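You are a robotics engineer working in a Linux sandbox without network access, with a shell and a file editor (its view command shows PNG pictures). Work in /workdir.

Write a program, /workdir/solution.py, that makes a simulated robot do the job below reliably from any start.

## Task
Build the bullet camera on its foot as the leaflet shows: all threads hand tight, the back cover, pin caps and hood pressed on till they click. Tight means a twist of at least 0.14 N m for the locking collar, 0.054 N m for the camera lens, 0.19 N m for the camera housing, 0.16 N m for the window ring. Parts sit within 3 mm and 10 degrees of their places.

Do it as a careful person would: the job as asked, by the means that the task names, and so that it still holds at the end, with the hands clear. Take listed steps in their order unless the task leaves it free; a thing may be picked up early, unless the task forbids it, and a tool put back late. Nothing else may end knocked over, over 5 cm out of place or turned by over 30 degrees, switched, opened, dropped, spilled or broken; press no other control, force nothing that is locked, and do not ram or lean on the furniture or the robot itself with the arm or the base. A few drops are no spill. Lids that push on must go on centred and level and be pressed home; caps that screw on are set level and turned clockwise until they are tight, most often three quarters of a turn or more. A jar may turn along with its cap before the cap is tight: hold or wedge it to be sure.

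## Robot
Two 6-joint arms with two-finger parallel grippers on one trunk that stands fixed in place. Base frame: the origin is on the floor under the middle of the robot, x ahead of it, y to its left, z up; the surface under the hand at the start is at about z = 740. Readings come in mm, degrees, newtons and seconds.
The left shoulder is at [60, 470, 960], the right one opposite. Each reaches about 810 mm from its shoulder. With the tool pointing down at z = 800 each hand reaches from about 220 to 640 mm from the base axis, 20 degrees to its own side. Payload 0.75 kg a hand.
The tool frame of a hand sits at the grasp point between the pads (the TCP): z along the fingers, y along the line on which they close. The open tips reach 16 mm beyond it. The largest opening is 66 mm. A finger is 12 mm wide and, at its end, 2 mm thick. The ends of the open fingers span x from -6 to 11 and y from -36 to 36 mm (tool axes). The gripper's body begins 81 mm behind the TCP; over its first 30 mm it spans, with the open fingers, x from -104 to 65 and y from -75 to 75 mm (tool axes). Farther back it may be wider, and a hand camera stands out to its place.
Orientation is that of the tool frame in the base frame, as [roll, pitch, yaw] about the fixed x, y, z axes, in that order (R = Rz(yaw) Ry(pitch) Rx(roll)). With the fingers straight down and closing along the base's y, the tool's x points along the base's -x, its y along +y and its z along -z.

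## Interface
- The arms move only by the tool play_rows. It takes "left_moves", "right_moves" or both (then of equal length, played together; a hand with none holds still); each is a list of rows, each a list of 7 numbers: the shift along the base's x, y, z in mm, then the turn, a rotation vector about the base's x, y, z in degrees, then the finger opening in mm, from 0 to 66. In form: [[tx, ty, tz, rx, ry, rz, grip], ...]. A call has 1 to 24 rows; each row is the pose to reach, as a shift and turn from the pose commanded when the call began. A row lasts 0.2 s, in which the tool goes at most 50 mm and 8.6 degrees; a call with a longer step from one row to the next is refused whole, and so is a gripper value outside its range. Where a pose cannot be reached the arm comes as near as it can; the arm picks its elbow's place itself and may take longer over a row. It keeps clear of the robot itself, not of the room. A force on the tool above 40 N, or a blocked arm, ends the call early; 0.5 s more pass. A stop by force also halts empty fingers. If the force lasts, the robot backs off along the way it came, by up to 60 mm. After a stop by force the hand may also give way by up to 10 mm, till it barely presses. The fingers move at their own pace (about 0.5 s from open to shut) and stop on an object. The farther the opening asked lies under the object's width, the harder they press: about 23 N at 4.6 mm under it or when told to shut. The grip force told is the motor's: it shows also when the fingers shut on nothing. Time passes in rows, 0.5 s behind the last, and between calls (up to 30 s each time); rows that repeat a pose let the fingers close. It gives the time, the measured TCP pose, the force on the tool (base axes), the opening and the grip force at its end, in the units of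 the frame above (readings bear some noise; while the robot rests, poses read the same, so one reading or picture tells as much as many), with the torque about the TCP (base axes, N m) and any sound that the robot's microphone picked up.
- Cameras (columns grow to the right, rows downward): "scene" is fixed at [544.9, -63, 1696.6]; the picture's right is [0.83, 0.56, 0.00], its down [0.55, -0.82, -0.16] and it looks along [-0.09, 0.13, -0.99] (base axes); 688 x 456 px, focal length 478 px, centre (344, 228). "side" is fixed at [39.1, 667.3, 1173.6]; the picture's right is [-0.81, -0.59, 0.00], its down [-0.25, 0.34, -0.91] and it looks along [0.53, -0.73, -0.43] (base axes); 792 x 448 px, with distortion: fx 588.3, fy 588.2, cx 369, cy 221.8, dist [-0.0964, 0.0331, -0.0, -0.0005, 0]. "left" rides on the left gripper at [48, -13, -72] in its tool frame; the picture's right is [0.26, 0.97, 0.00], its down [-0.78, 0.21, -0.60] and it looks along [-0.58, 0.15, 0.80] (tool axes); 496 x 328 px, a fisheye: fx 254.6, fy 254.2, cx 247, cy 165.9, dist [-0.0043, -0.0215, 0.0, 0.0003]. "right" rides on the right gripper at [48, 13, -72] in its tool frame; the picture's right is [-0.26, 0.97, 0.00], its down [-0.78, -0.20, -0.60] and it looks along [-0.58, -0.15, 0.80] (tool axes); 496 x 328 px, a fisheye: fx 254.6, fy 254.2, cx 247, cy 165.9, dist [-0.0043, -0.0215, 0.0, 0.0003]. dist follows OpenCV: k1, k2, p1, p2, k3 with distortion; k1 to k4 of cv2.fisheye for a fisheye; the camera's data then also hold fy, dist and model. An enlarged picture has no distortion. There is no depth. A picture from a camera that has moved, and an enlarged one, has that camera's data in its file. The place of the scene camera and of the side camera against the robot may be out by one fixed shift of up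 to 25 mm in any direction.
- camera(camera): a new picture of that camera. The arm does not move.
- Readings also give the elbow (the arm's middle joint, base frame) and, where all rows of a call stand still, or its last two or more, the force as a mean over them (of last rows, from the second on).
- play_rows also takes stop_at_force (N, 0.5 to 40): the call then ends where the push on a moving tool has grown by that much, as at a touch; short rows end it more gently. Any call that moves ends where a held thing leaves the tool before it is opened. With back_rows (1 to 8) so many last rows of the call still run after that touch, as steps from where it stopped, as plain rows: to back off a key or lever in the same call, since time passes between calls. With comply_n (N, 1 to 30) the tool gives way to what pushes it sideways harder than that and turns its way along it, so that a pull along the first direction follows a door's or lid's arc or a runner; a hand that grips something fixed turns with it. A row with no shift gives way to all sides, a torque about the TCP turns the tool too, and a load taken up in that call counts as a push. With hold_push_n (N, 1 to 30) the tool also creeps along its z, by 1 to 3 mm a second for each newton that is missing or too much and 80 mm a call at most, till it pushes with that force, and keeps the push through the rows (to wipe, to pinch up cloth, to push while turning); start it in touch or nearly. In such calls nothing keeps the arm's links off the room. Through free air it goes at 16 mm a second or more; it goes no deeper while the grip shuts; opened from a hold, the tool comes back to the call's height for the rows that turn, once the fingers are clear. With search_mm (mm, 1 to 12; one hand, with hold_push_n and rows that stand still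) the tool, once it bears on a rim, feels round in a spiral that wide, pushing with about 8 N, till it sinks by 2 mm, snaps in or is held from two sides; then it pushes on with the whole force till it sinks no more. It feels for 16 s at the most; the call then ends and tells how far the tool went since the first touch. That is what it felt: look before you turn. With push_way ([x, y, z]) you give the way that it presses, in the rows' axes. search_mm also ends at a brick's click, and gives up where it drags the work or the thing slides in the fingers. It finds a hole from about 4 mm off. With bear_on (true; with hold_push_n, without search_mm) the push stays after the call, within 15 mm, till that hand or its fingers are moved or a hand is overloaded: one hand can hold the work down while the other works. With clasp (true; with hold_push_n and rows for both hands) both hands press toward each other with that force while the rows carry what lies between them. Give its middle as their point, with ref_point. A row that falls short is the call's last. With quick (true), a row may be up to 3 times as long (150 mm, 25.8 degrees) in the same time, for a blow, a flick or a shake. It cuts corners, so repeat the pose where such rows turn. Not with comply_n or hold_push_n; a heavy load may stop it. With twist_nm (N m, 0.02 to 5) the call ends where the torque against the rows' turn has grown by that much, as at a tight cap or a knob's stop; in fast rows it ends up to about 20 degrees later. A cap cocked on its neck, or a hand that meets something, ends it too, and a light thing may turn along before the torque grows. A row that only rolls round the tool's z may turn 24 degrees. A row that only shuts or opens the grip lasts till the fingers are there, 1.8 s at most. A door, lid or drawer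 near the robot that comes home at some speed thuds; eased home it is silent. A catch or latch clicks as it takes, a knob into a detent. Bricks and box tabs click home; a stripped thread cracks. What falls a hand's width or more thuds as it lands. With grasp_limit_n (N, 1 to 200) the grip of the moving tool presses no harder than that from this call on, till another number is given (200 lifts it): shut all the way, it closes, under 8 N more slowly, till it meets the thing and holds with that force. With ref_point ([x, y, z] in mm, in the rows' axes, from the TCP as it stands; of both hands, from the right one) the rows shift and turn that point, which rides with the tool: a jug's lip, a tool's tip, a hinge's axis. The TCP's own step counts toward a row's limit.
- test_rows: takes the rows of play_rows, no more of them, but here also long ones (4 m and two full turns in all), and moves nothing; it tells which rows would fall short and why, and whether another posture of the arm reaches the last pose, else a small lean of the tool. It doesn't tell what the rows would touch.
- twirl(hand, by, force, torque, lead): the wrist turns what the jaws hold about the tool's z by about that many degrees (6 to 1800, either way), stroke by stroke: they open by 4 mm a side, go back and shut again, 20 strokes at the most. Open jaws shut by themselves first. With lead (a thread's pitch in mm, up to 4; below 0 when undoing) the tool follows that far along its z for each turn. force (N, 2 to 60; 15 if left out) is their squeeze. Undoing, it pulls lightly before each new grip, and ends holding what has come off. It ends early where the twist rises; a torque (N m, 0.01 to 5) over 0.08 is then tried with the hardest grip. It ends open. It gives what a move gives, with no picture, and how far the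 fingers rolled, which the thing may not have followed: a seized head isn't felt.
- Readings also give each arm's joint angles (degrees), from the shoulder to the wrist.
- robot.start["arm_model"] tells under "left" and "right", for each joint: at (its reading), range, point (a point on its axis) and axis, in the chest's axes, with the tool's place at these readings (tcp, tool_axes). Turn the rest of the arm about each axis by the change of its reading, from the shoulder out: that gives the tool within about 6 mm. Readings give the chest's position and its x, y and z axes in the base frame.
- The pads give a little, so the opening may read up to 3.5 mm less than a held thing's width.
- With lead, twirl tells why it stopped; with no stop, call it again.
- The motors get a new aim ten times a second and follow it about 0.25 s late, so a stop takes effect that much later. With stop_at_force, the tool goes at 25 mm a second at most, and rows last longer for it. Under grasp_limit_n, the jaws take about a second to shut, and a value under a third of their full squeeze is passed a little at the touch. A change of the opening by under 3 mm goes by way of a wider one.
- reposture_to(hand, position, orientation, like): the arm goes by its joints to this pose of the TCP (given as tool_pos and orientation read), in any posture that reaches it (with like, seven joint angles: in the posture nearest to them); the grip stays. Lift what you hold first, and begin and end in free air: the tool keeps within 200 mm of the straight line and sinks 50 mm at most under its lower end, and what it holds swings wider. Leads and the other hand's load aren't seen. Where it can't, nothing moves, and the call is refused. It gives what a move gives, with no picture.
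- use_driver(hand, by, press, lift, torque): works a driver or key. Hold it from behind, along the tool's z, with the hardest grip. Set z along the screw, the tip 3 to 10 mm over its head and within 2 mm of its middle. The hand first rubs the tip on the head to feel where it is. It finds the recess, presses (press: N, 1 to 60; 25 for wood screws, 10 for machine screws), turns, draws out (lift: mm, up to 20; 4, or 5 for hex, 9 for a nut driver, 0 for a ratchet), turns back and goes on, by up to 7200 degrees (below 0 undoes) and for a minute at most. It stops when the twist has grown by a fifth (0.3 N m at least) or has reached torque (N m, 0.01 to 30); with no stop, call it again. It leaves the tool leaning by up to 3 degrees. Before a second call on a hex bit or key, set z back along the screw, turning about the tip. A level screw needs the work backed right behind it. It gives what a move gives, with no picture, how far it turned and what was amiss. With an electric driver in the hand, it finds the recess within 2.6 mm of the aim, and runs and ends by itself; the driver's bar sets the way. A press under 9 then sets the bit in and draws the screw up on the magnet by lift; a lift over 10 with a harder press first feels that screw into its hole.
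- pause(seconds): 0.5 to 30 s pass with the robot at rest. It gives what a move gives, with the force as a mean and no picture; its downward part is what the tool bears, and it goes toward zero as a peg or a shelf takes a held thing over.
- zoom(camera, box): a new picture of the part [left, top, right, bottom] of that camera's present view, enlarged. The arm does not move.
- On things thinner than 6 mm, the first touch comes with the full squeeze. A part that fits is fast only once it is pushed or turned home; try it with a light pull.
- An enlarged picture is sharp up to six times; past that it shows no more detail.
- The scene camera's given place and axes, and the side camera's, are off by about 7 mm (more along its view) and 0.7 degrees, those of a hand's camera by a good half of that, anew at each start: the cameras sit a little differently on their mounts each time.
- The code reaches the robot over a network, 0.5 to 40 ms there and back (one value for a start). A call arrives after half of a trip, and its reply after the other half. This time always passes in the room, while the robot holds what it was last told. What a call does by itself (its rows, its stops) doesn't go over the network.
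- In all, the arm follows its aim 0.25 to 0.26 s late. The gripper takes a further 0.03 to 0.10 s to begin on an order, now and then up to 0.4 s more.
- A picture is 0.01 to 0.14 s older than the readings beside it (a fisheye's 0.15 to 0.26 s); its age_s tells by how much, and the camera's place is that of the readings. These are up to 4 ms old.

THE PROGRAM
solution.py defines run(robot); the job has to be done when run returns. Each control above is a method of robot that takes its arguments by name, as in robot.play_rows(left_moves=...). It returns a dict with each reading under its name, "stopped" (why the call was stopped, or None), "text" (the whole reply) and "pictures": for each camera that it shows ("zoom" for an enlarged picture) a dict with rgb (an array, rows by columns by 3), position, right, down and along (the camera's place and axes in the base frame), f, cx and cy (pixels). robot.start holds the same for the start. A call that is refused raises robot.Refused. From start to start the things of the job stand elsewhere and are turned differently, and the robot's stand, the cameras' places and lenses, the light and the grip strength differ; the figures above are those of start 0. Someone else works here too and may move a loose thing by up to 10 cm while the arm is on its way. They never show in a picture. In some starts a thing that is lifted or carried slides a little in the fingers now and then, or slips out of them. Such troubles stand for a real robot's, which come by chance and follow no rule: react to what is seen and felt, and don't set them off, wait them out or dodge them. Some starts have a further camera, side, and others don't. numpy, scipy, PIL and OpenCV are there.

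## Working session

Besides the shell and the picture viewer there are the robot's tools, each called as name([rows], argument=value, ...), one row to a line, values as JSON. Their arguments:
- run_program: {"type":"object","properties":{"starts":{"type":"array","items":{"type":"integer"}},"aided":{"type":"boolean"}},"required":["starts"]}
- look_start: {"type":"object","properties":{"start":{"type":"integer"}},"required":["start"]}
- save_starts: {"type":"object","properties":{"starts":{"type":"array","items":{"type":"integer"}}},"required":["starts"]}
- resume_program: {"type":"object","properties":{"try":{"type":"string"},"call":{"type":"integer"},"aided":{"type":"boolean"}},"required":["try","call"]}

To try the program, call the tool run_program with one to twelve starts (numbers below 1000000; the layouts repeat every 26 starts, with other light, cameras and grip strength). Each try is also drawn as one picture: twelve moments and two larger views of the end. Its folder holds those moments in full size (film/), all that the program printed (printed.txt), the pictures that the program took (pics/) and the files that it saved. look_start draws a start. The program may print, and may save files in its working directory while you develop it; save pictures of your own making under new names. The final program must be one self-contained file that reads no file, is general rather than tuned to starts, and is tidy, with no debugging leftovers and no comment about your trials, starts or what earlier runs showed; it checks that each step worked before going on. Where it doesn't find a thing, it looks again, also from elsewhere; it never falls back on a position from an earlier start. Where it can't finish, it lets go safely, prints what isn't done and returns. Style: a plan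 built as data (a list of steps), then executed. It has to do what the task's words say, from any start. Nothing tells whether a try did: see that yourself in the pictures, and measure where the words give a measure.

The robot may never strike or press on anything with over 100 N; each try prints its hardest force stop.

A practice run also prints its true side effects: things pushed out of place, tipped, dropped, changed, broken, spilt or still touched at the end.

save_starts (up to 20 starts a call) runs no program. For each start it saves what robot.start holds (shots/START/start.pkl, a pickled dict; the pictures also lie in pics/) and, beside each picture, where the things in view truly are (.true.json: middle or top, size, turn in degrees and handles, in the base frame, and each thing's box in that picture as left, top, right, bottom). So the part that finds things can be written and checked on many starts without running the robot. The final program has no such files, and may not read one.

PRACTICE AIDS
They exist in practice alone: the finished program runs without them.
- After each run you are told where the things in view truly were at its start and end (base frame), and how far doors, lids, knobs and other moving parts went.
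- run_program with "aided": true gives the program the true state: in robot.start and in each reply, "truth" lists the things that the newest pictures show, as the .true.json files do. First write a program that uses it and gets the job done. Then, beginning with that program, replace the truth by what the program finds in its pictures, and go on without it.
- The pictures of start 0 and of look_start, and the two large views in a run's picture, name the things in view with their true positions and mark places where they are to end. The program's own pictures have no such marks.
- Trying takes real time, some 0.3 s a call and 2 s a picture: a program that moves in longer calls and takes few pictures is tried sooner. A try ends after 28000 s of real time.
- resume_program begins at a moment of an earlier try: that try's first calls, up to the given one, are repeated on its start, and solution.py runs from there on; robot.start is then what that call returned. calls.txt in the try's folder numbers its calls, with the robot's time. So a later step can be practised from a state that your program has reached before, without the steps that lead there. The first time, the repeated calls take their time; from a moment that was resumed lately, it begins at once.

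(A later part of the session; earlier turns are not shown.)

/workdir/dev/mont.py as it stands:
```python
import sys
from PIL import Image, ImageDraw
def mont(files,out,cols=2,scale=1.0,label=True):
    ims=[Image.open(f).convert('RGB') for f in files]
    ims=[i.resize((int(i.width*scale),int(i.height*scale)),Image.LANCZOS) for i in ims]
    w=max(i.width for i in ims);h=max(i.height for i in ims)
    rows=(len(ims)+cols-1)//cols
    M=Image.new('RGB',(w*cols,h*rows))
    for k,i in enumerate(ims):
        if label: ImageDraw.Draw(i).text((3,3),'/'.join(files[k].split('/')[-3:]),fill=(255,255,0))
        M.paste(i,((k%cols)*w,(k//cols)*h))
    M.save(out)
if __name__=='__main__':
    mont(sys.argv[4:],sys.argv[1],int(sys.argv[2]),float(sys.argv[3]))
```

run_program(starts=[96,82,91,79,93,98,100,78,80,83,86,87], aided=true)

```text
start 96: the program ran to its end; ended at 2514 s after 1523 calls; force stops 0; side effects: none; picture: runs/042_start96/film.png
truly, at the start (base frame, mm): sealing ring middle [575.0, 151.0, 760.0], turned -90.0 degrees; power board middle [485.0, 155.0, 763.0], turned -90.0 degrees; sensor board middle [395.0, 155.0, 763.0], turned -90.0 degrees; infrared board middle [395.0, 75.0, 762.0], turned -90.0 degrees; short spacer middle [612.0, -46.0, 755.0], turned 77.0 degrees; short spacer middle [650.0, -63.0, 744.0], turned -93.0 degrees; short spacer middle [493.0, -403.0, 745.0], turned -48.0 degrees; locking collar middle [455.0, -87.0, 756.0], turned -102.0 degrees; back cover middle [433.0, 238.0, 778.0], turned 83.0 degrees; camera lens middle [542.0, -373.0, 763.0], turned -88.0 degrees; pin cap middle [437.0, 82.0, 756.0], turned 178.0 degrees; pin cap middle [344.0, -109.0, 756.0], turned -46.0 degrees; camera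 housing middle [575.0, 10.0, 777.0], turned -7.0 degrees; window ring middle [566.0, -253.0, 758.0], turned 13.0 degrees; sun hood middle [327.0, -201.0, 773.0], turned 158.0 degrees; camera kit board middle [480.0, -80.0, 752.0], turned -90.0 degrees
truly, at the end (base frame, mm): sealing ring middle [576.0, 147.0, 760.0], turned 171.0 degrees; power board middle [485.0, 155.0, 763.0], turned -90.0 degrees; sensor board middle [395.0, 155.0, 763.0], turned -90.0 degrees; infrared board middle [395.0, 75.0, 762.0], turned -90.0 degrees; short spacer middle [362.0, 2.0, 755.0], turned 140.0 degrees; short spacer middle [667.0, -116.0, 744.0], turned -36.0 degrees; short spacer middle [493.0, -403.0, 745.0], turned -48.0 degrees; locking collar middle [531.0, -80.0, 786.0], turned -129.0 degrees; back cover middle [531.0, -80.0, 814.0], turned -89.0 degrees; camera lens middle [543.0, -373.0, 763.0], turned -88.0 degrees; pin cap middle [437.0, 82.0, 756.0], turned 178.0 degrees; pin cap middle [344.0, -109.0, 756.0], turned -46.0 degrees; camera housing middle [575.0, 10.0, 777.0], turned -7.0 degrees; window ring middle [567.0, -253.0, 758.0], turned 13.0 degrees; sun hood middle [327.0, -201.0, 773.0], turned 158.0 degrees; red t-shirt middle [420.0, -570.0, 773.0], its own corners (two of the hem, then the upper outer ends) [[403.0, -436.0, 758.0], [397.0, -555.0, 812.0], [543.0, -476.0, 746.0], [333.0, -484.0, 789.0]], the middle of its top edge [460.0, -696.0, 757.0], 14% lying open
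collar: the spacer has rolled away
seal: the seal has turned too far in the fingers
seal: the seal does not sit in the fingers as it should
seal: the seal has turned too far in the fingers
seal: the seal is not where it was
seal: no seal is in sight
seal: the seal is not where it was
seal: the seal is not where it was
seal: the seal is not where it was

start 82: the program ran to its end; ended at 1658 s after 1204 calls; force stops 4, the hardest at 40 N; side effects: none; picture: runs/042_start82/film.png
truly, at the start (base frame, mm): sealing ring middle [575.0, 301.0, 760.0], turned -90.0 degrees; power board middle [485.0, 305.0, 763.0], turned -90.0 degrees; sensor board middle [395.0, 305.0, 763.0], turned -90.0 degrees; infrared board middle [395.0, 225.0, 762.0], turned -90.0 degrees; short spacer middle [294.0, 366.0, 745.0], turned -104.0 degrees; short spacer middle [418.0, -8.0, 755.0], turned 90.0 degrees; short spacer middle [326.0, -121.0, 755.0], turned 46.0 degrees; short spacer middle [582.0, 44.0, 755.0], turned 52.0 degrees; locking collar middle [503.0, 9.0, 756.0], turned 158.0 degrees; back cover middle [291.0, 187.0, 769.0], turned 56.0 degrees; camera lens middle [679.0, -187.0, 748.0], turned -17.0 degrees; pin cap middle [312.0, 260.0, 744.0], turned -81.0 degrees; pin cap middle [626.0, -222.0, 756.0], turned -178.0 degrees; camera housing middle [305.0, -32.0, 774.0], turned -165.0 degrees; window ring middle [491.0, -72.0, 758.0], turned -3.0 degrees; sun hood middle [535.0, -210.0, 773.0], turned -4.0 degrees
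truly, at the end (base frame, mm): sealing ring middle [529.0, 70.0, 808.0], turned -119.0 degrees; power board middle [529.0, 70.0, 822.0], turned -90.0 degrees; sensor board middle [530.0, 70.0, 835.0], turned -93.0 degrees; infrared board middle [395.0, 225.0, 762.0], turned -90.0 degrees; short spacer middle [530.0, 87.0, 837.0], turned 1.0 degrees; short spacer middle [529.0, 53.0, 824.0], turned 112.0 degrees; short spacer middle [529.0, 53.0, 837.0], turned -80.0 degrees; short spacer middle [530.0, 87.0, 824.0], turned -27.0 degrees; locking collar middle [530.0, 70.0, 786.0], turned -161.0 degrees; back cover middle [530.0, 70.0, 814.0], turned -90.0 degrees; camera lens middle [528.0, 66.0, 853.0], turned 62.0 degrees; pin cap middle [625.0, -222.0, 756.0], turned -178.0 degrees; camera housing middle [299.0, -29.0, 773.0], turned -167.0 degrees; window ring middle [490.0, -72.0, 758.0], turned -3.0 degrees; sun hood middle [534.0, -210.0, 773.0], turned -4.0 degrees; red t-shirt middle [420.0, -420.0, 773.0], its own corners (two of the hem, then the upper outer ends) [[403.0, -286.0, 758.0], [396.0, -405.0, 812.0], [543.0, -326.0, 746.0], [333.0, -334.0, 789.0]], the middle of its top edge [459.0, -546.0, 757.0], 14% lying open
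lens: the right arm was stopped
lens: the right arm was stopped
lens: the right arm was stopped
lens: the right arm was stopped
lens: the lens has rolled away
lens: the lens is not where it was put
lens: no lens is in sight
lens: no lens is in sight

start 91: the program ran to its end; ended at 2217 s after 1720 calls; force stops 0; side effects: none; picture: runs/042_start91/film.png
truly, at the start (base frame, mm): sealing ring middle [575.0, 351.0, 760.0], turned -90.0 degrees; power board middle [485.0, 355.0, 763.0], turned -90.0 degrees; sensor board middle [395.0, 355.0, 763.0], turned -90.0 degrees; infrared board middle [395.0, 275.0, 762.0], turned -90.0 degrees; short spacer middle [593.0, -48.0, 755.0], turned 172.0 degrees; short spacer middle [464.0, -87.0, 755.0], turned -86.0 degrees; short spacer middle [296.0, 81.0, 745.0], turned -68.0 degrees; locking collar middle [501.0, -121.0, 756.0], turned -12.0 degrees; back cover middle [509.0, 4.0, 788.0], turned 24.0 degrees; camera lens middle [446.0, 300.0, 763.0], turned -43.0 degrees; pin cap middle [508.0, -195.0, 746.0], turned -39.0 degrees; pin cap middle [493.0, -169.0, 756.0], turned 7.0 degrees; camera housing middle [433.0, -171.0, 777.0], turned -90.0 degrees; window ring middle [310.0, 140.0, 755.0], turned 83.0 degrees; sun hood middle [355.0, -45.0, 773.0], turned 117.0 degrees; blank insert middle [476.0, -660.0, 752.0], turned -90.0 degrees
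truly, at the end (base frame, mm): sealing ring middle [531.0, 120.0, 808.0], turned -110.0 degrees; power board middle [531.0, 120.0, 822.0], turned -90.0 degrees; sensor board middle [530.0, 120.0, 835.0], turned -90.0 degrees; infrared board middle [531.0, 120.0, 847.0], turned -91.0 degrees; short spacer middle [531.0, 137.0, 837.0], turned -108.0 degrees; short spacer middle [530.0, 137.0, 824.0], turned 21.0 degrees; short spacer middle [530.0, 103.0, 824.0], turned -113.0 degrees; locking collar middle [531.0, 120.0, 786.0], turned 46.0 degrees; back cover middle [531.0, 120.0, 814.0], turned 90.0 degrees; camera lens middle [530.0, 120.0, 847.0], turned -161.0 degrees; pin cap middle [531.0, 103.0, 851.0], turned 174.0 degrees; camera housing middle [531.0, 120.0, 837.0], turned 59.0 degrees; window ring middle [531.0, 120.0, 867.0], turned -119.0 degrees; sun hood middle [531.0, 120.0, 872.0], turned -89.0 degrees; red t-shirt middle [420.0, -370.0, 773.0], its own corners (two of the hem, then the upper outer ends) [[403.0, -236.0, 758.0], [396.0, -355.0, 812.0], [543.0, -276.0, 746.0], [333.0, -284.0, 789.0]], the middle of its top edge [459.0, -496.0, 757.0], 14% lying open; grey washing basket middle [430.0, -376.0, 760.0], turned -90.0 degrees
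spacer: the spacer is not where it was

start 79: the program ran to its end; ended at 2029 s after 1458 calls; force stops 0; side effects: none; picture: runs/042_start79/film.png
truly, at the start (base frame, mm): sealing ring middle [575.0, 351.0, 760.0], turned -90.0 degrees; power board middle [485.0, 355.0, 763.0], turned -90.0 degrees; sensor board middle [395.0, 355.0, 763.0], turned -90.0 degrees; infrared board middle [395.0, 275.0, 762.0], turned -90.0 degrees; short spacer middle [345.0, 88.0, 755.0], turned 106.0 degrees; short spacer middle [523.0, 303.0, 755.0], turned 148.0 degrees; short spacer middle [339.0, 57.0, 755.0], turned -86.0 degrees; short spacer middle [305.0, 54.0, 745.0], turned -94.0 degrees; locking collar middle [580.0, 424.0, 754.0], turned -77.0 degrees; back cover middle [476.0, 25.0, 788.0], turned 92.0 degrees; camera lens middle [329.0, 20.0, 763.0], turned -37.0 degrees; pin cap middle [650.0, -144.0, 744.0], turned -95.0 degrees; pin cap middle [414.0, 146.0, 756.0], turned -96.0 degrees; camera housing middle [634.0, 95.0, 777.0], turned -98.0 degrees; window ring middle [370.0, -154.0, 758.0], turned 15.0 degrees; sun hood middle [609.0, -67.0, 773.0], turned -41.0 degrees
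truly, at the end (base frame, mm): sealing ring middle [530.0, 120.0, 808.0], turned -132.0 degrees; power board middle [531.0, 120.0, 822.0], turned -91.0 degrees; sensor board middle [530.0, 120.0, 835.0], turned -93.0 degrees; infrared board middle [509.0, 191.0, 754.0], turned -171.0 degrees; short spacer middle [531.0, 137.0, 824.0], turned -4.0 degrees; short spacer middle [530.0, 103.0, 824.0], turned -5.0 degrees; short spacer middle [530.0, 103.0, 837.0], turned 168.0 degrees; short spacer middle [531.0, 137.0, 837.0], turned -147.0 degrees; locking collar middle [530.0, 120.0, 786.0], turned -152.0 degrees; back cover middle [530.0, 120.0, 814.0], turned 89.0 degrees; camera lens middle [530.0, 120.0, 847.0], turned -20.0 degrees; pin cap middle [414.0, 146.0, 756.0], turned -96.0 degrees; camera housing middle [395.0, -35.0, 777.0], turned -87.0 degrees; window ring middle [370.0, -154.0, 758.0], turned 15.0 degrees; sun hood middle [609.0, -67.0, 773.0], turned -41.0 degrees; red t-shirt middle [420.0, -370.0, 773.0], its own corners (two of the hem, then the upper outer ends) [[403.0, -236.0, 758.0], [396.0, -355.0, 812.0], [543.0, -276.0, 746.0], [333.0, -284.0, 789.0]], the middle of its top edge [459.0, -496.0, 757.0], 14% lying open
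infrared: the infrared left the fingers
infrared: the infrared left the fingers
infrared: no infrared is in sight
infrared: no infrared is in sight
infrared: no infrared is in sight
infrared: no infrared is in sight
infrared: no infrared is in sight
infrared: no infrared is in sight

start 93: the program ran to its end; ended at 2176 s after 1650 calls; force stops 0; side effects: none; picture: runs/042_start93/film.png
truly, at the start (base frame, mm): sealing ring middle [575.0, 251.0, 760.0], turned -90.0 degrees; power board middle [485.0, 255.0, 763.0], turned -90.0 degrees; sensor board middle [395.0, 255.0, 763.0], turned -90.0 degrees; infrared board middle [395.0, 175.0, 762.0], turned -90.0 degrees; short spacer middle [650.0, 269.0, 745.0], turned 21.0 degrees; short spacer middle [293.0, 100.0, 745.0], turned -100.0 degrees; short spacer middle [307.0, 238.0, 744.0], turned -88.0 degrees; locking collar middle [361.0, 89.0, 756.0], turned 136.0 degrees; back cover middle [582.0, 112.0, 788.0], turned 6.0 degrees; camera lens middle [619.0, -207.0, 763.0], turned 95.0 degrees; pin cap middle [455.0, -158.0, 756.0], turned 35.0 degrees; pin cap middle [332.0, -97.0, 756.0], turned -107.0 degrees; camera housing middle [539.0, -147.0, 777.0], turned 19.0 degrees; window ring middle [440.0, 75.0, 758.0], turned -103.0 degrees; sun hood middle [540.0, -261.0, 773.0], turned 95.0 degrees; camera kit board middle [480.0, 20.0, 752.0], turned -90.0 degrees
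truly, at the end (base frame, mm): sealing ring middle [530.0, 20.0, 808.0], turned -138.0 degrees; power board middle [530.0, 20.0, 822.0], turned -90.0 degrees; sensor board middle [530.0, 19.0, 835.0], turned -92.0 degrees; infrared board middle [529.0, 19.0, 847.0], turned -91.0 degrees; short spacer middle [530.0, 37.0, 824.0], turned -24.0 degrees; short spacer middle [529.0, 2.0, 824.0], turned 154.0 degrees; short spacer middle [530.0, 37.0, 837.0], turned 133.0 degrees; locking collar middle [530.0, 20.0, 786.0], turned -105.0 degrees; back cover middle [530.0, 20.0, 814.0], turned -91.0 degrees; camera lens middle [530.0, 19.0, 847.0], turned 83.0 degrees; pin cap middle [530.0, 37.0, 851.0], turned 104.0 degrees; pin cap middle [530.0, 3.0, 851.0], turned 24.0 degrees; camera housing middle [530.0, 20.0, 837.0], turned 89.0 degrees; window ring middle [530.0, 20.0, 867.0], turned -122.0 degrees; sun hood middle [530.0, 20.0, 872.0], turned -91.0 degrees; red t-shirt middle [420.0, -470.0, 773.0], its own corners (two of the hem, then the upper outer ends) [[403.0, -336.0, 758.0], [396.0, -455.0, 812.0], [543.0, -376.0, 746.0], [333.0, -384.0, 789.0]], the middle of its top edge [459.0, -596.0, 757.0], 14% lying open
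cap: the cap is not where it was

start 98: the program ran to its end; ended at 1789 s after 1424 calls; force stops 0; side effects: none; picture: runs/042_start98/film.png
truly, at the start (base frame, mm): sealing ring middle [575.0, 151.0, 760.0], turned -90.0 degrees; power board middle [485.0, 155.0, 763.0], turned -90.0 degrees; sensor board middle [395.0, 155.0, 763.0], turned -90.0 degrees; infrared board middle [395.0, 75.0, 762.0], turned -90.0 degrees; short spacer middle [336.0, -98.0, 755.0], turned 150.0 degrees; short spacer middle [614.0, -61.0, 755.0], turned -4.0 degrees; short spacer middle [437.0, 86.0, 755.0], turned -144.0 degrees; short spacer middle [537.0, -153.0, 755.0], turned 127.0 degrees; locking collar middle [305.0, -173.0, 751.0], turned -59.0 degrees; back cover middle [587.0, 48.0, 788.0], turned -113.0 degrees; camera lens middle [423.0, -131.0, 763.0], turned -124.0 degrees; pin cap middle [455.0, -366.0, 756.0], turned -23.0 degrees; pin cap middle [333.0, 62.0, 756.0], turned -78.0 degrees; camera housing middle [343.0, -278.0, 777.0], turned 122.0 degrees; window ring middle [542.0, -355.0, 758.0], turned 27.0 degrees; sun hood middle [625.0, -184.0, 773.0], turned 96.0 degrees
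truly, at the end (base frame, mm): sealing ring middle [529.0, -80.0, 808.0], turned -150.0 degrees; power board middle [530.0, -80.0, 822.0], turned -89.0 degrees; sensor board middle [530.0, -79.0, 835.0], turned -89.0 degrees; infrared board middle [530.0, -80.0, 847.0], turned -89.0 degrees; short spacer middle [530.0, -97.0, 837.0], turned 24.0 degrees; short spacer middle [530.0, -97.0, 824.0], turned 22.0 degrees; short spacer middle [530.0, -63.0, 837.0], turned -158.0 degrees; short spacer middle [530.0, -63.0, 824.0], turned 110.0 degrees; locking collar middle [530.0, -80.0, 786.0], turned 154.0 degrees; back cover middle [530.0, -80.0, 814.0], turned -89.0 degrees; camera lens middle [530.0, -79.0, 847.0], turned 107.0 degrees; pin cap middle [530.0, -97.0, 851.0], turned 147.0 degrees; pin cap middle [530.0, -63.0, 851.0], turned -68.0 degrees; camera housing middle [530.0, -80.0, 837.0], turned 12.0 degrees; window ring middle [530.0, -80.0, 867.0], turned 179.0 degrees; sun hood middle [530.0, -80.0, 872.0], turned -91.0 degrees

start 100: the program ran to its end; ended at 1992 s after 1644 calls; force stops 0; side effects: none; picture: runs/042_start100/film.png
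truly, at the start (base frame, mm): sealing ring middle [575.0, 201.0, 760.0], turned -90.0 degrees; power board middle [485.0, 205.0, 763.0], turned -90.0 degrees; sensor board middle [395.0, 205.0, 763.0], turned -90.0 degrees; infrared board middle [395.0, 125.0, 762.0], turned -90.0 degrees; short spacer middle [382.0, -39.0, 755.0], turned 147.0 degrees; short spacer middle [422.0, 18.0, 755.0], turned -52.0 degrees; short spacer middle [301.0, 34.0, 745.0], turned 125.0 degrees; short spacer middle [365.0, 50.0, 755.0], turned -111.0 degrees; locking collar middle [506.0, -98.0, 756.0], turned -113.0 degrees; back cover middle [304.0, 193.0, 778.0], turned 19.0 degrees; camera lens middle [287.0, 77.0, 753.0], turned 89.0 degrees; pin cap middle [322.0, -246.0, 756.0], turned -69.0 degrees; pin cap middle [395.0, -329.0, 756.0], turned -96.0 degrees; camera housing middle [582.0, -136.0, 777.0], turned 158.0 degrees; window ring middle [326.0, -104.0, 758.0], turned -97.0 degrees; sun hood middle [531.0, -296.0, 773.0], turned -161.0 degrees
truly, at the end (base frame, mm): sealing ring middle [530.0, -30.0, 808.0], turned -140.0 degrees; power board middle [531.0, -30.0, 822.0], turned -91.0 degrees; sensor board middle [529.0, -30.0, 835.0], turned -91.0 degrees; infrared board middle [530.0, -31.0, 847.0], turned -90.0 degrees; short spacer middle [529.0, -47.0, 837.0], turned 137.0 degrees; short spacer middle [531.0, -14.0, 824.0], turned -65.0 degrees; short spacer middle [530.0, -13.0, 837.0], turned -176.0 degrees; short spacer middle [529.0, -47.0, 824.0], turned -113.0 degrees; locking collar middle [530.0, -30.0, 786.0], turned -143.0 degrees; back cover middle [530.0, -30.0, 814.0], turned -91.0 degrees; camera lens middle [529.0, -30.0, 847.0], turned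 69.0 degrees; pin cap middle [530.0, -47.0, 851.0], turned -144.0 degrees; pin cap middle [530.0, -13.0, 851.0], turned -34.0 degrees; camera housing middle [530.0, -30.0, 837.0], turned 168.0 degrees; window ring middle [530.0, -30.0, 867.0], turned 123.0 degrees; sun hood middle [530.0, -30.0, 872.0], turned -89.0 degrees
cap: the cap has turned too far in the fingers

start 78: the program ran to its end; ended at 2260 s after 1734 calls; force stops 0; side effects: none; picture: runs/042_start78/film.png
truly, at the start (base frame, mm): sealing ring middle [575.0, 251.0, 760.0], turned -90.0 degrees; power board middle [485.0, 255.0, 763.0], turned -90.0 degrees; sensor board middle [395.0, 255.0, 763.0], turned -90.0 degrees; infrared board middle [395.0, 175.0, 762.0], turned -90.0 degrees; short spacer middle [321.0, 106.0, 755.0], turned 12.0 degrees; short spacer middle [349.0, 309.0, 755.0], turned -35.0 degrees; short spacer middle [587.0, 1.0, 755.0], turned -150.0 degrees; locking collar middle [457.0, 325.0, 754.0], turned -105.0 degrees; back cover middle [448.0, 90.0, 788.0], turned -46.0 degrees; camera lens middle [592.0, -82.0, 763.0], turned 124.0 degrees; pin cap middle [583.0, -24.0, 756.0], turned -91.0 degrees; camera housing middle [293.0, 36.0, 772.0], turned 152.0 degrees; window ring middle [497.0, -69.0, 758.0], turned -19.0 degrees; sun hood middle [569.0, -169.0, 773.0], turned 66.0 degrees; camera kit board middle [480.0, 20.0, 752.0], turned -90.0 degrees; camera foot middle [530.0, 20.0, 771.0], turned -90.0 degrees
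truly, at the end (base frame, mm): sealing ring middle [530.0, 20.0, 808.0], turned -139.0 degrees; power board middle [530.0, 20.0, 822.0], turned -90.0 degrees; sensor board middle [530.0, 19.0, 835.0], turned -90.0 degrees; infrared board middle [531.0, 20.0, 847.0], turned -90.0 degrees; short spacer middle [531.0, 37.0, 837.0], turned -51.0 degrees; short spacer middle [531.0, 3.0, 837.0], turned -1.0 degrees; locking collar middle [530.0, 20.0, 786.0], turned 109.0 degrees; back cover middle [530.0, 20.0, 814.0], turned -90.0 degrees; camera lens middle [530.0, 19.0, 847.0], turned 155.0 degrees; pin cap middle [530.0, 3.0, 851.0], turned -48.0 degrees; camera housing middle [530.0, 20.0, 837.0], turned -57.0 degrees; window ring middle [530.0, 20.0, 867.0], turned 35.0 degrees; sun hood middle [530.0, 20.0, 872.0], turned -89.0 degrees; red t-shirt middle [420.0, -470.0, 773.0], its own corners (two of the hem, then the upper outer ends) [[403.0, -336.0, 758.0], [396.0, -455.0, 812.0], [543.0, -376.0, 746.0], [333.0, -384.0, 789.0]], the middle of its top edge [459.0, -596.0, 757.0], 14% lying open; grey washing basket middle [430.0, -476.0, 760.0], turned -90.0 degrees; teal t-shirt middle [674.0, 501.0, 772.0], its own corners (two of the hem, then the upper outer ends) [[648.0, 652.0, 749.0], [667.0, 506.0, 806.0], [795.0, 594.0, 745.0], [589.0, 585.0, 786.0]], the middle of its top edge [711.0, 370.0, 752.0], 15% lying open
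spacer: the spacer does not sit in the fingers as it should
spacer: the spacer is not where it was

start 80: the program ran to its end; ended at 2050 s after 1733 calls; force stops 0; side effects: none; picture: runs/042_start80/film.png
truly, at the start (base frame, mm): sealing ring middle [575.0, 251.0, 760.0], turned -90.0 degrees; power board middle [485.0, 255.0, 763.0], turned -90.0 degrees; sensor board middle [395.0, 255.0, 763.0], turned -90.0 degrees; infrared board middle [395.0, 175.0, 762.0], turned -90.0 degrees; short spacer middle [354.0, 287.0, 755.0], turned 67.0 degrees; short spacer middle [610.0, -89.0, 755.0], turned -68.0 degrees; short spacer middle [491.0, -38.0, 755.0], turned -168.0 degrees; short spacer middle [353.0, 65.0, 755.0], turned -36.0 degrees; locking collar middle [538.0, -119.0, 756.0], turned -149.0 degrees; back cover middle [613.0, 113.0, 788.0], turned -88.0 degrees; camera lens middle [463.0, -140.0, 763.0], turned 60.0 degrees; pin cap middle [340.0, -168.0, 756.0], turned -104.0 degrees; pin cap middle [455.0, 31.0, 756.0], turned 123.0 degrees; camera housing middle [325.0, -219.0, 777.0], turned 92.0 degrees; window ring middle [322.0, -39.0, 758.0], turned 133.0 degrees; sun hood middle [562.0, -191.0, 773.0], turned -105.0 degrees
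truly, at the end (base frame, mm): sealing ring middle [529.0, 18.0, 808.0], turned -110.0 degrees; power board middle [529.0, 19.0, 822.0], turned -90.0 degrees; sensor board middle [529.0, 19.0, 835.0], turned -90.0 degrees; infrared board middle [530.0, 18.0, 847.0], turned -90.0 degrees; short spacer middle [530.0, 35.0, 824.0], turned -56.0 degrees; short spacer middle [530.0, 35.0, 837.0], turned -41.0 degrees; short spacer middle [530.0, 1.0, 837.0], turned 80.0 degrees; short spacer middle [530.0, 1.0, 824.0], turned -102.0 degrees; locking collar middle [530.0, 19.0, 786.0], turned -89.0 degrees; back cover middle [530.0, 19.0, 814.0], turned -90.0 degrees; camera lens middle [529.0, 19.0, 847.0], turned -36.0 degrees; pin cap middle [530.0, 2.0, 851.0], turned 51.0 degrees; pin cap middle [530.0, 36.0, 851.0], turned 49.0 degrees; camera housing middle [530.0, 19.0, 837.0], turned -8.0 degrees; window ring middle [530.0, 19.0, 867.0], turned 125.0 degrees; sun hood middle [530.0, 19.0, 872.0], turned -89.0 degrees
seal: the seal does not go in
spacer: the spacer is not where it was

start 83: the program ran to its end; ended at 1853 s after 1448 calls; force stops 0; side effects: none; picture: runs/042_start83/film.png
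truly, at the start (base frame, mm): sealing ring middle [575.0, 251.0, 760.0], turned -90.0 degrees; power board middle [485.0, 255.0, 763.0], turned -90.0 degrees; sensor board middle [395.0, 255.0, 763.0], turned -90.0 degrees; infrared board middle [395.0, 175.0, 762.0], turned -90.0 degrees; short spacer middle [340.0, 312.0, 755.0], turned 65.0 degrees; short spacer middle [612.0, 167.0, 755.0], turned 106.0 degrees; short spacer middle [436.0, 285.0, 755.0], turned 42.0 degrees; short spacer middle [394.0, -225.0, 755.0], turned -144.0 degrees; locking collar middle [290.0, 212.0, 746.0], turned -79.0 degrees; back cover middle [612.0, 61.0, 788.0], turned -47.0 degrees; camera lens middle [311.0, 161.0, 753.0], turned 45.0 degrees; pin cap middle [579.0, -77.0, 756.0], turned 39.0 degrees; pin cap middle [327.0, -121.0, 756.0], turned 178.0 degrees; camera housing middle [345.0, -210.0, 777.0], turned 1.0 degrees; window ring middle [397.0, -64.0, 758.0], turned 140.0 degrees; sun hood middle [526.0, -203.0, 773.0], turned 111.0 degrees
truly, at the end (base frame, mm): sealing ring middle [530.0, 19.0, 808.0], turned -140.0 degrees; power board middle [530.0, 19.0, 822.0], turned -91.0 degrees; sensor board middle [531.0, 19.0, 835.0], turned -91.0 degrees; infrared board middle [530.0, 20.0, 847.0], turned -91.0 degrees; short spacer middle [531.0, 37.0, 824.0], turned 156.0 degrees; short spacer middle [530.0, 3.0, 837.0], turned 89.0 degrees; short spacer middle [530.0, 2.0, 824.0], turned 116.0 degrees; short spacer middle [531.0, 37.0, 837.0], turned 50.0 degrees; locking collar middle [531.0, 20.0, 786.0], turned 40.0 degrees; back cover middle [531.0, 20.0, 814.0], turned -91.0 degrees; camera lens middle [531.0, 19.0, 847.0], turned 145.0 degrees; pin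 cap middle [531.0, 37.0, 851.0], turned 132.0 degrees; pin cap middle [530.0, 3.0, 851.0], turned 94.0 degrees; camera housing middle [531.0, 20.0, 837.0], turned -99.0 degrees; window ring middle [531.0, 20.0, 867.0], turned 160.0 degrees; sun hood middle [531.0, 20.0, 872.0], turned -89.0 degrees

start 86: the program ran to its end; ended at 1858 s after 1498 calls; force stops 0; side effects: none; picture: runs/042_start86/film.png
truly, at the start (base frame, mm): sealing ring middle [575.0, 201.0, 760.0], turned -90.0 degrees; power board middle [485.0, 205.0, 763.0], turned -90.0 degrees; sensor board middle [395.0, 205.0, 763.0], turned -90.0 degrees; infrared board middle [395.0, 125.0, 762.0], turned -90.0 degrees; short spacer middle [515.0, -77.0, 755.0], turned 83.0 degrees; short spacer middle [576.0, -20.0, 755.0], turned -173.0 degrees; short spacer middle [458.0, 135.0, 755.0], turned -133.0 degrees; short spacer middle [288.0, 28.0, 745.0], turned -9.0 degrees; locking collar middle [468.0, -33.0, 756.0], turned 30.0 degrees; back cover middle [303.0, 80.0, 778.0], turned -105.0 degrees; camera lens middle [304.0, -170.0, 753.0], turned 168.0 degrees; pin cap middle [545.0, 70.0, 756.0], turned 64.0 degrees; pin cap middle [481.0, -298.0, 756.0], turned -52.0 degrees; camera housing middle [330.0, -101.0, 777.0], turned -116.0 degrees; window ring middle [312.0, -259.0, 756.0], turned 76.0 degrees; sun hood middle [601.0, -285.0, 773.0], turned -16.0 degrees
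truly, at the end (base frame, mm): sealing ring middle [531.0, -29.0, 808.0], turned -150.0 degrees; power board middle [531.0, -29.0, 822.0], turned -90.0 degrees; sensor board middle [531.0, -29.0, 835.0], turned -90.0 degrees; infrared board middle [531.0, -29.0, 847.0], turned -90.0 degrees; short spacer middle [531.0, -46.0, 837.0], turned 30.0 degrees; short spacer middle [531.0, -46.0, 824.0], turned 113.0 degrees; short spacer middle [531.0, -12.0, 837.0], turned 159.0 degrees; locking collar middle [531.0, -29.0, 786.0], turned 52.0 degrees; back cover middle [531.0, -29.0, 814.0], turned -90.0 degrees; camera lens middle [531.0, -29.0, 847.0], turned -69.0 degrees; pin cap middle [531.0, -12.0, 851.0], turned 84.0 degrees; pin cap middle [531.0, -46.0, 851.0], turned 111.0 degrees; camera housing middle [531.0, -29.0, 837.0], turned 103.0 degrees; window ring middle [531.0, -29.0, 867.0], turned -54.0 degrees; sun hood middle [531.0, -29.0, 872.0], turned -92.0 degrees; red t-shirt middle [420.0, -520.0, 773.0], its own corners (two of the hem, then the upper outer ends) [[403.0, -386.0, 758.0], [396.0, -505.0, 812.0], [543.0, -426.0, 746.0], [333.0, -434.0, 789.0]], the middle of its top edge [459.0, -646.0, 757.0], 14% lying open
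lens: the lens is not where it was

start 87: the program ran to its end; ended at 1609 s after 1325 calls; force stops 0; side effects: none; picture: runs/042_start87/film.png
truly, at the start (base frame, mm): sealing ring middle [575.0, 251.0, 760.0], turned -90.0 degrees; power board middle [485.0, 255.0, 763.0], turned -90.0 degrees; sensor board middle [395.0, 255.0, 763.0], turned -90.0 degrees; infrared board middle [395.0, 175.0, 762.0], turned -90.0 degrees; short spacer middle [476.0, 0.0, 755.0], turned 23.0 degrees; short spacer middle [462.0, 140.0, 755.0], turned -96.0 degrees; short spacer middle [614.0, 192.0, 755.0], turned 20.0 degrees; short spacer middle [347.0, 96.0, 755.0], turned -21.0 degrees; locking collar middle [330.0, 2.0, 756.0], turned 167.0 degrees; back cover middle [322.0, 174.0, 788.0], turned 20.0 degrees; camera lens middle [413.0, -113.0, 763.0], turned -51.0 degrees; pin cap middle [445.0, 167.0, 756.0], turned 155.0 degrees; pin cap middle [301.0, -175.0, 746.0], turned -172.0 degrees; camera housing middle [331.0, -94.0, 777.0], turned -16.0 degrees; window ring middle [597.0, -105.0, 758.0], turned -60.0 degrees; sun hood middle [383.0, -263.0, 773.0], turned 79.0 degrees
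truly, at the end (base frame, mm): sealing ring middle [531.0, 20.0, 808.0], turned -139.0 degrees; power board middle [531.0, 20.0, 822.0], turned -89.0 degrees; sensor board middle [530.0, 20.0, 835.0], turned -89.0 degrees; infrared board middle [531.0, 20.0, 847.0], turned -89.0 degrees; short spacer middle [531.0, 37.0, 837.0], turned -17.0 degrees; short spacer middle [531.0, 37.0, 824.0], turned 158.0 degrees; short spacer middle [531.0, 3.0, 837.0], turned -21.0 degrees; short spacer middle [530.0, 3.0, 824.0], turned -111.0 degrees; locking collar middle [530.0, 20.0, 786.0], turned 108.0 degrees; back cover middle [530.0, 20.0, 814.0], turned -89.0 degrees; camera lens middle [530.0, 20.0, 847.0], turned -121.0 degrees; pin cap middle [530.0, 37.0, 851.0], turned -5.0 degrees; pin cap middle [531.0, 3.0, 851.0], turned -67.0 degrees; camera housing middle [530.0, 20.0, 837.0], turned 4.0 degrees; window ring middle [530.0, 20.0, 867.0], turned -71.0 degrees; sun hood middle [530.0, 20.0, 872.0], turned -90.0 degrees
```

```bash
cd /workdir && cat dev/lg.sh && dev/lg.sh 042_start96 2 99 '^(sight|lower|settled|checked)' | cut -c1-190 | head -90
```

```text
#!/bin/bash
# lg.sh DIR FROM TO [filter-out regex] : compact log between steps
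awk -v a="$2" -v b="$3" '/^=====/{on=($2>=a&&$2<b)} on' /workdir/runs/$1/log.txt | grep -Ev "${4:-^(sight|lower|settled|stroke |stack|checked)}" | grep -v '^ *[~^]*$' | sed 's/  */ /g; s/\[ /[/g; s/ \]/]/g; s/\[-\?0\. -\?0\. -\?0\. -\?0\. -\?0\. -\?0\.\] //' | cut -c1-170
===== 2 seal t 948.0 call 597 cpu 172 real 1262 rss 259
plan seal [45. 231. 10.] tilt 0 cost 8.0 left lean 40 grasp 40 w 56.0 66.0 LAST t 948.0
seen v58 seal 0.98/0 [0.7 0.9 0.1 0.1 -0.2 0.] at [45.7 231.9 8.1] tilt 0.2 TRUE 45 231 8.0 y0 t0
closed 54.4 [-0.64 -1.77 -0.2]
stack v59 0.75/691 [-0.2 0.1 0.2 -0. -0.2 0.2] at [-0.1 0.6 30.2] tilt 0.2 [-0.6 -1.4 0.9]
held v59 seal 0.34/294 [-1.3 1.3 -1.1 -3.4 -2.5 -0.] at [-1.7 -0.2 73.] tilt 4.1 TRUE -2 0 76.0 y-61 t6
TROUBLE the seal has turned too far in the fingers 
held v61 seal 0.38/199 [-0.1 0.1 0.1 -2.4 9.1 0.1] at [47.4 235.3 23.8] tilt 9.1 TRUE 48 235 26.0 y0 t7
found spacer q0.58 [-200. -52. 2.] t84 y94 TRUE -168 82 -0.5 y-130 t0
inspected v62 spacer 0.00/0 at [-195.4 -62.1 4.6] tilt 83.9 TRUE -168 82 -0.5 y-130 t0
found spacer q0.47 [-200. -10. 3.] t90 y92 TRUE -168 82 -0.5 y-130 t0
inspected v64 spacer 0.14/0 at [-192.9 -26.4 4.6] tilt 90.0 TRUE -168 82 -0.5 y-130 t0
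found spacer q0.47 [-200. -10. 3.] t90 y92 TRUE -168 82 -0.5 y-130 t0
inspected v66 spacer 0.01/0 at [-195.9 -21.4 4.9] tilt 88.7 TRUE -168 82 -0.5 y-130 t0
found spacer q0.47 [-200. -10. 3.] t90 y92 TRUE -168 82 -0.5 y-130 t0
inspected v68 spacer 0.14/0 at [-192.8 -26.3 4.4] tilt 90.2 TRUE -168 82 -0.5 y-130 t0
plan seal [44. 232. 10.] tilt 0 cost 8.0 left lean 40 grasp 40 w 56.0 66.0 LAST t 1187.8
seen v70 seal 0.97/0 [0.8 -0.3 0.1 0.2 -0.1 0.] at [44.7 231.6 8.1] tilt 0.2 TRUE 44 232 8.0 y-1 t0
closed 54.6 [-0.45 0.84 -0.79]
stack v71 0.76/701 [-0.3 -0.2 0.4 0. -0.2 0.] at [-0.3 0.4 30.4] tilt 0.2 [-0.7 -1.2 1.]
held v71 seal 0.94/289 [-0.9 0.9 0.7 -1. 1.1 0.] at [-1.8 -2.6 78.7] tilt 1.6 TRUE -1 -3 78.0 y-62 t2
stack v73 0.75/694 [-0.2 0. 0.1 0. -0.2 -0.] at [-0.4 0.4 30.1] tilt 0.2 [-0.3 -1.3 1.2]
held v73 seal 0.93/291 at [-0. 1.1 76.6] tilt 0.4 TRUE 1 1 76.0 y-60 t0
stack v75 0.82/771 [0.8 -0. 0.2 -0.1 -0. -0.7] at [0.6 0.4 30.2] tilt 0.1 [-0.7 -1.1 0.9]
held v75 seal 0.89/282 [-0.1 0.1 0.1 0.9 0.9 0.] at [-1.4 -1.6 67.4] tilt 0.1 TRUE -1 -2 67.0 y-61 t0
inserted [-1.91 -2.01 11.2 0.08 -0.02 0.27]
stack v77 0.80/676 [-0.1 1.1 0.4 -0.7 -0.3 0.4] at [0.5 1.4 30.4] tilt 0.8 [-0.7 -1.5 1.2]
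held v77 seal 0.89/226 [0.1 -0.3 0.1 -3.5 -3.4 -0.2] at [-0.7 2.6 64.7] tilt 3.9 TRUE 0 2 65.0 y-61 t4
stack v79 0.76/713 [0.1 -1. 0. 0.2 0.1 0.8] at [0.7 0. 30.] tilt 0.2 [-0.8 -1.3 1.4]
held v79 seal 0.15/220 [1.4 -0.9 1.3 -3.7 -3.4 -0.1] at [8. 5.1 87.7] tilt 6.0 TRUE 7 6 88.0 y-55 t50
TROUBLE the seal does not sit in the fingers as it should 
held v81 seal 0.93/210 [2.6 0.7 0.9 2.9 -10.8 -0.1] at [56.9 241.2 12.7] tilt 10.5 TRUE 57 241 12.0 y2 t10
found spacer q0.54 [-200. -58. 3.] t88 y88 TRUE -168 82 -0.5 y-130 t0
inspected v82 spacer 0.00/0 at [-190.5 -65.9 2.] tilt 25.0 TRUE -168 82 -0.5 y-130 t0
found spacer q0.54 [-200. -58. 3.] t88 y88 TRUE -168 82 -0.5 y-130 t0
inspected v84 spacer 0.00/0 at [-195.9 -68.1 4.6] tilt 87.8 TRUE -168 82 -0.5 y-130 t0
found spacer q0.49 [-200. 61. 2.] t95 y87 TRUE -168 82 -0.5 y-130 t0
inspected v86 spacer 0.21/0 at [-204.7 51.6 4.6] tilt 88.6 TRUE -169 82 14.5 y-130 t1
found spacer q0.48 [-200. -9. 2.] t90 y92 TRUE -168 82 -0.5 y-130 t0
inspected v88 spacer 0.21/0 at [-191.3 -21.5 0.] tilt 0.0 TRUE -168 82 -0.5 y-130 t0
plan seal [45. 230. 10.] tilt 0 cost 8.5 left lean 45 grasp 45 w 56.0 66.0 LAST t 1449.9
seen v90 seal 1.00/0 [0.4 0.8 0.2 0.2 -0.3 -0.] at [45.3 230.8 8.2] tilt 0.3 TRUE 45 230 8.0 y1 t0
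closed 54.8 [-1.16 -0.38 0.67]
stack v91 0.72/713 [-0.2 -0.2 0.1 0. -0.1 -0.3] at [0.5 -0.1 30.1] tilt 0.1 [-1.1 -1.3 1.1]
held v91 seal 0.53/304 [-1.5 1.8 0.9 0.5 -0.9 0.] at [-3.2 -2.1 76.5] tilt 0.9 TRUE -3 -2 76.0 y-78 t2
stack v93 0.80/836 [0.1 0. 0.1 0.2 -0.2 -0.2] at [0.6 -0.1 30.1] tilt 0.3 [-1.2 -1.6 1.3]
held v93 seal 0.65/172 [-1.2 0.1 -0.5 9.7 5.5 0.1] at [-0.4 -1.7 62.2] tilt 11.2 TRUE 1 -2 62.0 y-79 t13
inserted [-0.98 -1.53 6.06 10.24 4.37 0.26]
TROUBLE the seal has turned too far in the fingers 
held v95 seal 0.84/49 [0.3 2.2 -1.7 10.1 0.9 -0.3] at [47. 233.1 19.5] tilt 10.0 TRUE 49 231 20.0 y-99 t2
found seal q0.41 [46. 226. 9.] t6 y90 TRUE 46 227 8.0 y-99 t0
found spacer q0.54 [-200. -51. 2.] t90 y94 TRUE -168 82 -0.5 y-130 t0
inspected v96 seal 0.54/0 at [46. 226.6 6.2] tilt 10.5 TRUE 46 227 8.0 y-99 t0
inspected v98 spacer 0.00/0 at [-197.7 -66.1 4.6] tilt 89.6 TRUE -168 82 -0.5 y-130 t0
found spacer q0.48 [-200. 61. 2.] t94 y92 TRUE -168 82 -0.5 y-130 t0
inspected v100 spacer 0.00/0 at [-206.3 53.3 4.6] tilt 90.0 TRUE -169 82 14.5 y-130 t1
plan seal [46. 226. 8.] tilt 11 cost 11.0 left lean 32 grasp 40 w 56.0 66.0 LAST t 1671.2
seen v102 seal 0.35/0 [0.2 0.3 0.1 -0.7 0.8 0.2] at [46.2 226.8 6.4] tilt 9.8 TRUE 46 227 8.0 y-99 t0
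seen v102 seal 0.35/0 [0.2 0.3 0.1 -0.7 0.8 0.2] at [46.2 226.8 6.4] tilt 9.8 TRUE 46 227 8.0 y-99 t0
TROUBLE the seal is not where it was 
found spacer q0.58 [-200. -52. 1.] t89 y90 TRUE -168 82 -0.5 y-130 t0
inspected v103 spacer 0.00/0 at [-195.8 -62.1 4.6] tilt 88.6 TRUE -168 82 -0.5 y-130 t0
found spacer q0.48 [-200. 61. 1.] t94 y86 TRUE -168 82 -0.5 y-130 t0
inspected v105 spacer 0.00/0 at [-196.5 48.4 4.6] tilt 90.0 TRUE -168 82 -0.5 y-130 t0
found spacer q0.48 [-201. -12. 4.] t90 y88 TRUE -168 82 -0.5 y-130 t0
inspected v107 spacer 0.11/0 at [-193.7 -19.9 1.7] tilt 24.0 TRUE -168 82 -0.5 y-130 t0
found spacer q0.48 [-201. -12. 4.] t90 y88 TRUE -168 82 -0.5 y-130 t0
inspected v109 spacer 0.09/0 at [-193.5 -20.1 1.7] tilt 23.1 TRUE -168 82 -0.5 y-130 t0
stack v111 0.86/857 [-0.9 -0.8 0.7 0.1 -0.2 0.1] at [-0.2 -0.8 30.7] tilt 0.2 [-0.1 1.7 0.4]
placed v111 seal 0.47/251 [-0.2 -0.2 -4.6 -0.1 -0.2 0.] at [-0.3 -0.9 56.9] tilt 0.2 TRUE 46 227 8.0 y-99 t0
TROUBLE no seal is in sight 
found seal q0.39 [47. 226. 8.] t8 y90 TRUE 46 227 8.0 y-99 t0
found spacer q0.60 [-200. -51. 1.] t90 y92 TRUE -168 82 -0.5 y-130 t0
inspected v113 seal 0.53/0 at [46.1 226.5 6.2] tilt 10.6 TRUE 46 227 8.0 y-99 t0
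inspected v115 spacer 0.00/0 at [-195.4 -67.8 4.7] tilt 90.3 TRUE -168 82 -0.5 y-130 t0
found spacer q0.60 [-200. -51. 1.] t90 y92 TRUE -168 82 -0.5 y-130 t0
inspected v117 spacer 0.00/0 at [-195.4 -66.6 4.7] tilt 90.3 TRUE -168 82 -0.5 y-130 t0
found spacer q0.60 [-200. -51. 1.] t90 y92 TRUE -168 82 -0.5 y-130 t0
inspected v119 spacer 0.00/0 at [-195.4 -67.8 4.7] tilt 90.3 TRUE -168 82 -0.5 y-130 t0
found spacer q0.60 [-200. -51. 1.] t90 y92 TRUE -168 82 -0.5 y-130 t0
inspected v121 spacer 0.02/0 at [-195.1 -67.9 4.9] tilt 91.7 TRUE -168 82 -0.5 y-130 t0
plan seal [46. 226. 8.] tilt 11 cost 10.8 left lean 36 grasp 45 w 56.0 66.0 LAST t 2100.7
seen v123 seal 0.40/0 [1. -1.1 -0.1 -1. -0.4 -0.1] at [47. 225.4 6.2] tilt 9.6 TRUE 46 227 8.0 y-99 t0
seen v123 seal 0.41/0 [0.8 -0.7 -0. -1.4 -0. -0.] at [46.9 225.8 6.2] tilt 9.2 TRUE 46 227 8.0 y-99 t0
TROUBLE the seal is not where it was 
found seal q0.35 [46. 227. 8.] t10 y135 TRUE 46 227 8.0 y-99 t0
found spacer q0.59 [-200. -54. 3.] t89 y90 TRUE -168 82 -0.5 y-130 t0
inspected v124 seal 0.54/0 at [43.9 226.8 6.4] tilt 8.1 TRUE 46 227 8.0 y-99 t0
inspected v126 spacer 0.00/0 at [-195.7 -68.4 4.6] tilt 89.2 TRUE -168 82 -0.5 y-130 t0
found spacer q0.59 [-200. -54. 3.] t89 y90 TRUE -168 82 -0.5 y-130 t0
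```

```bash
cd /workdir/runs/042_start96 && python ../../dev/mont.py /tmp/a.png 4 0.8 v059* v077* v079* v093* v095* v096* v097* v102*
```

```text
(no output)
```

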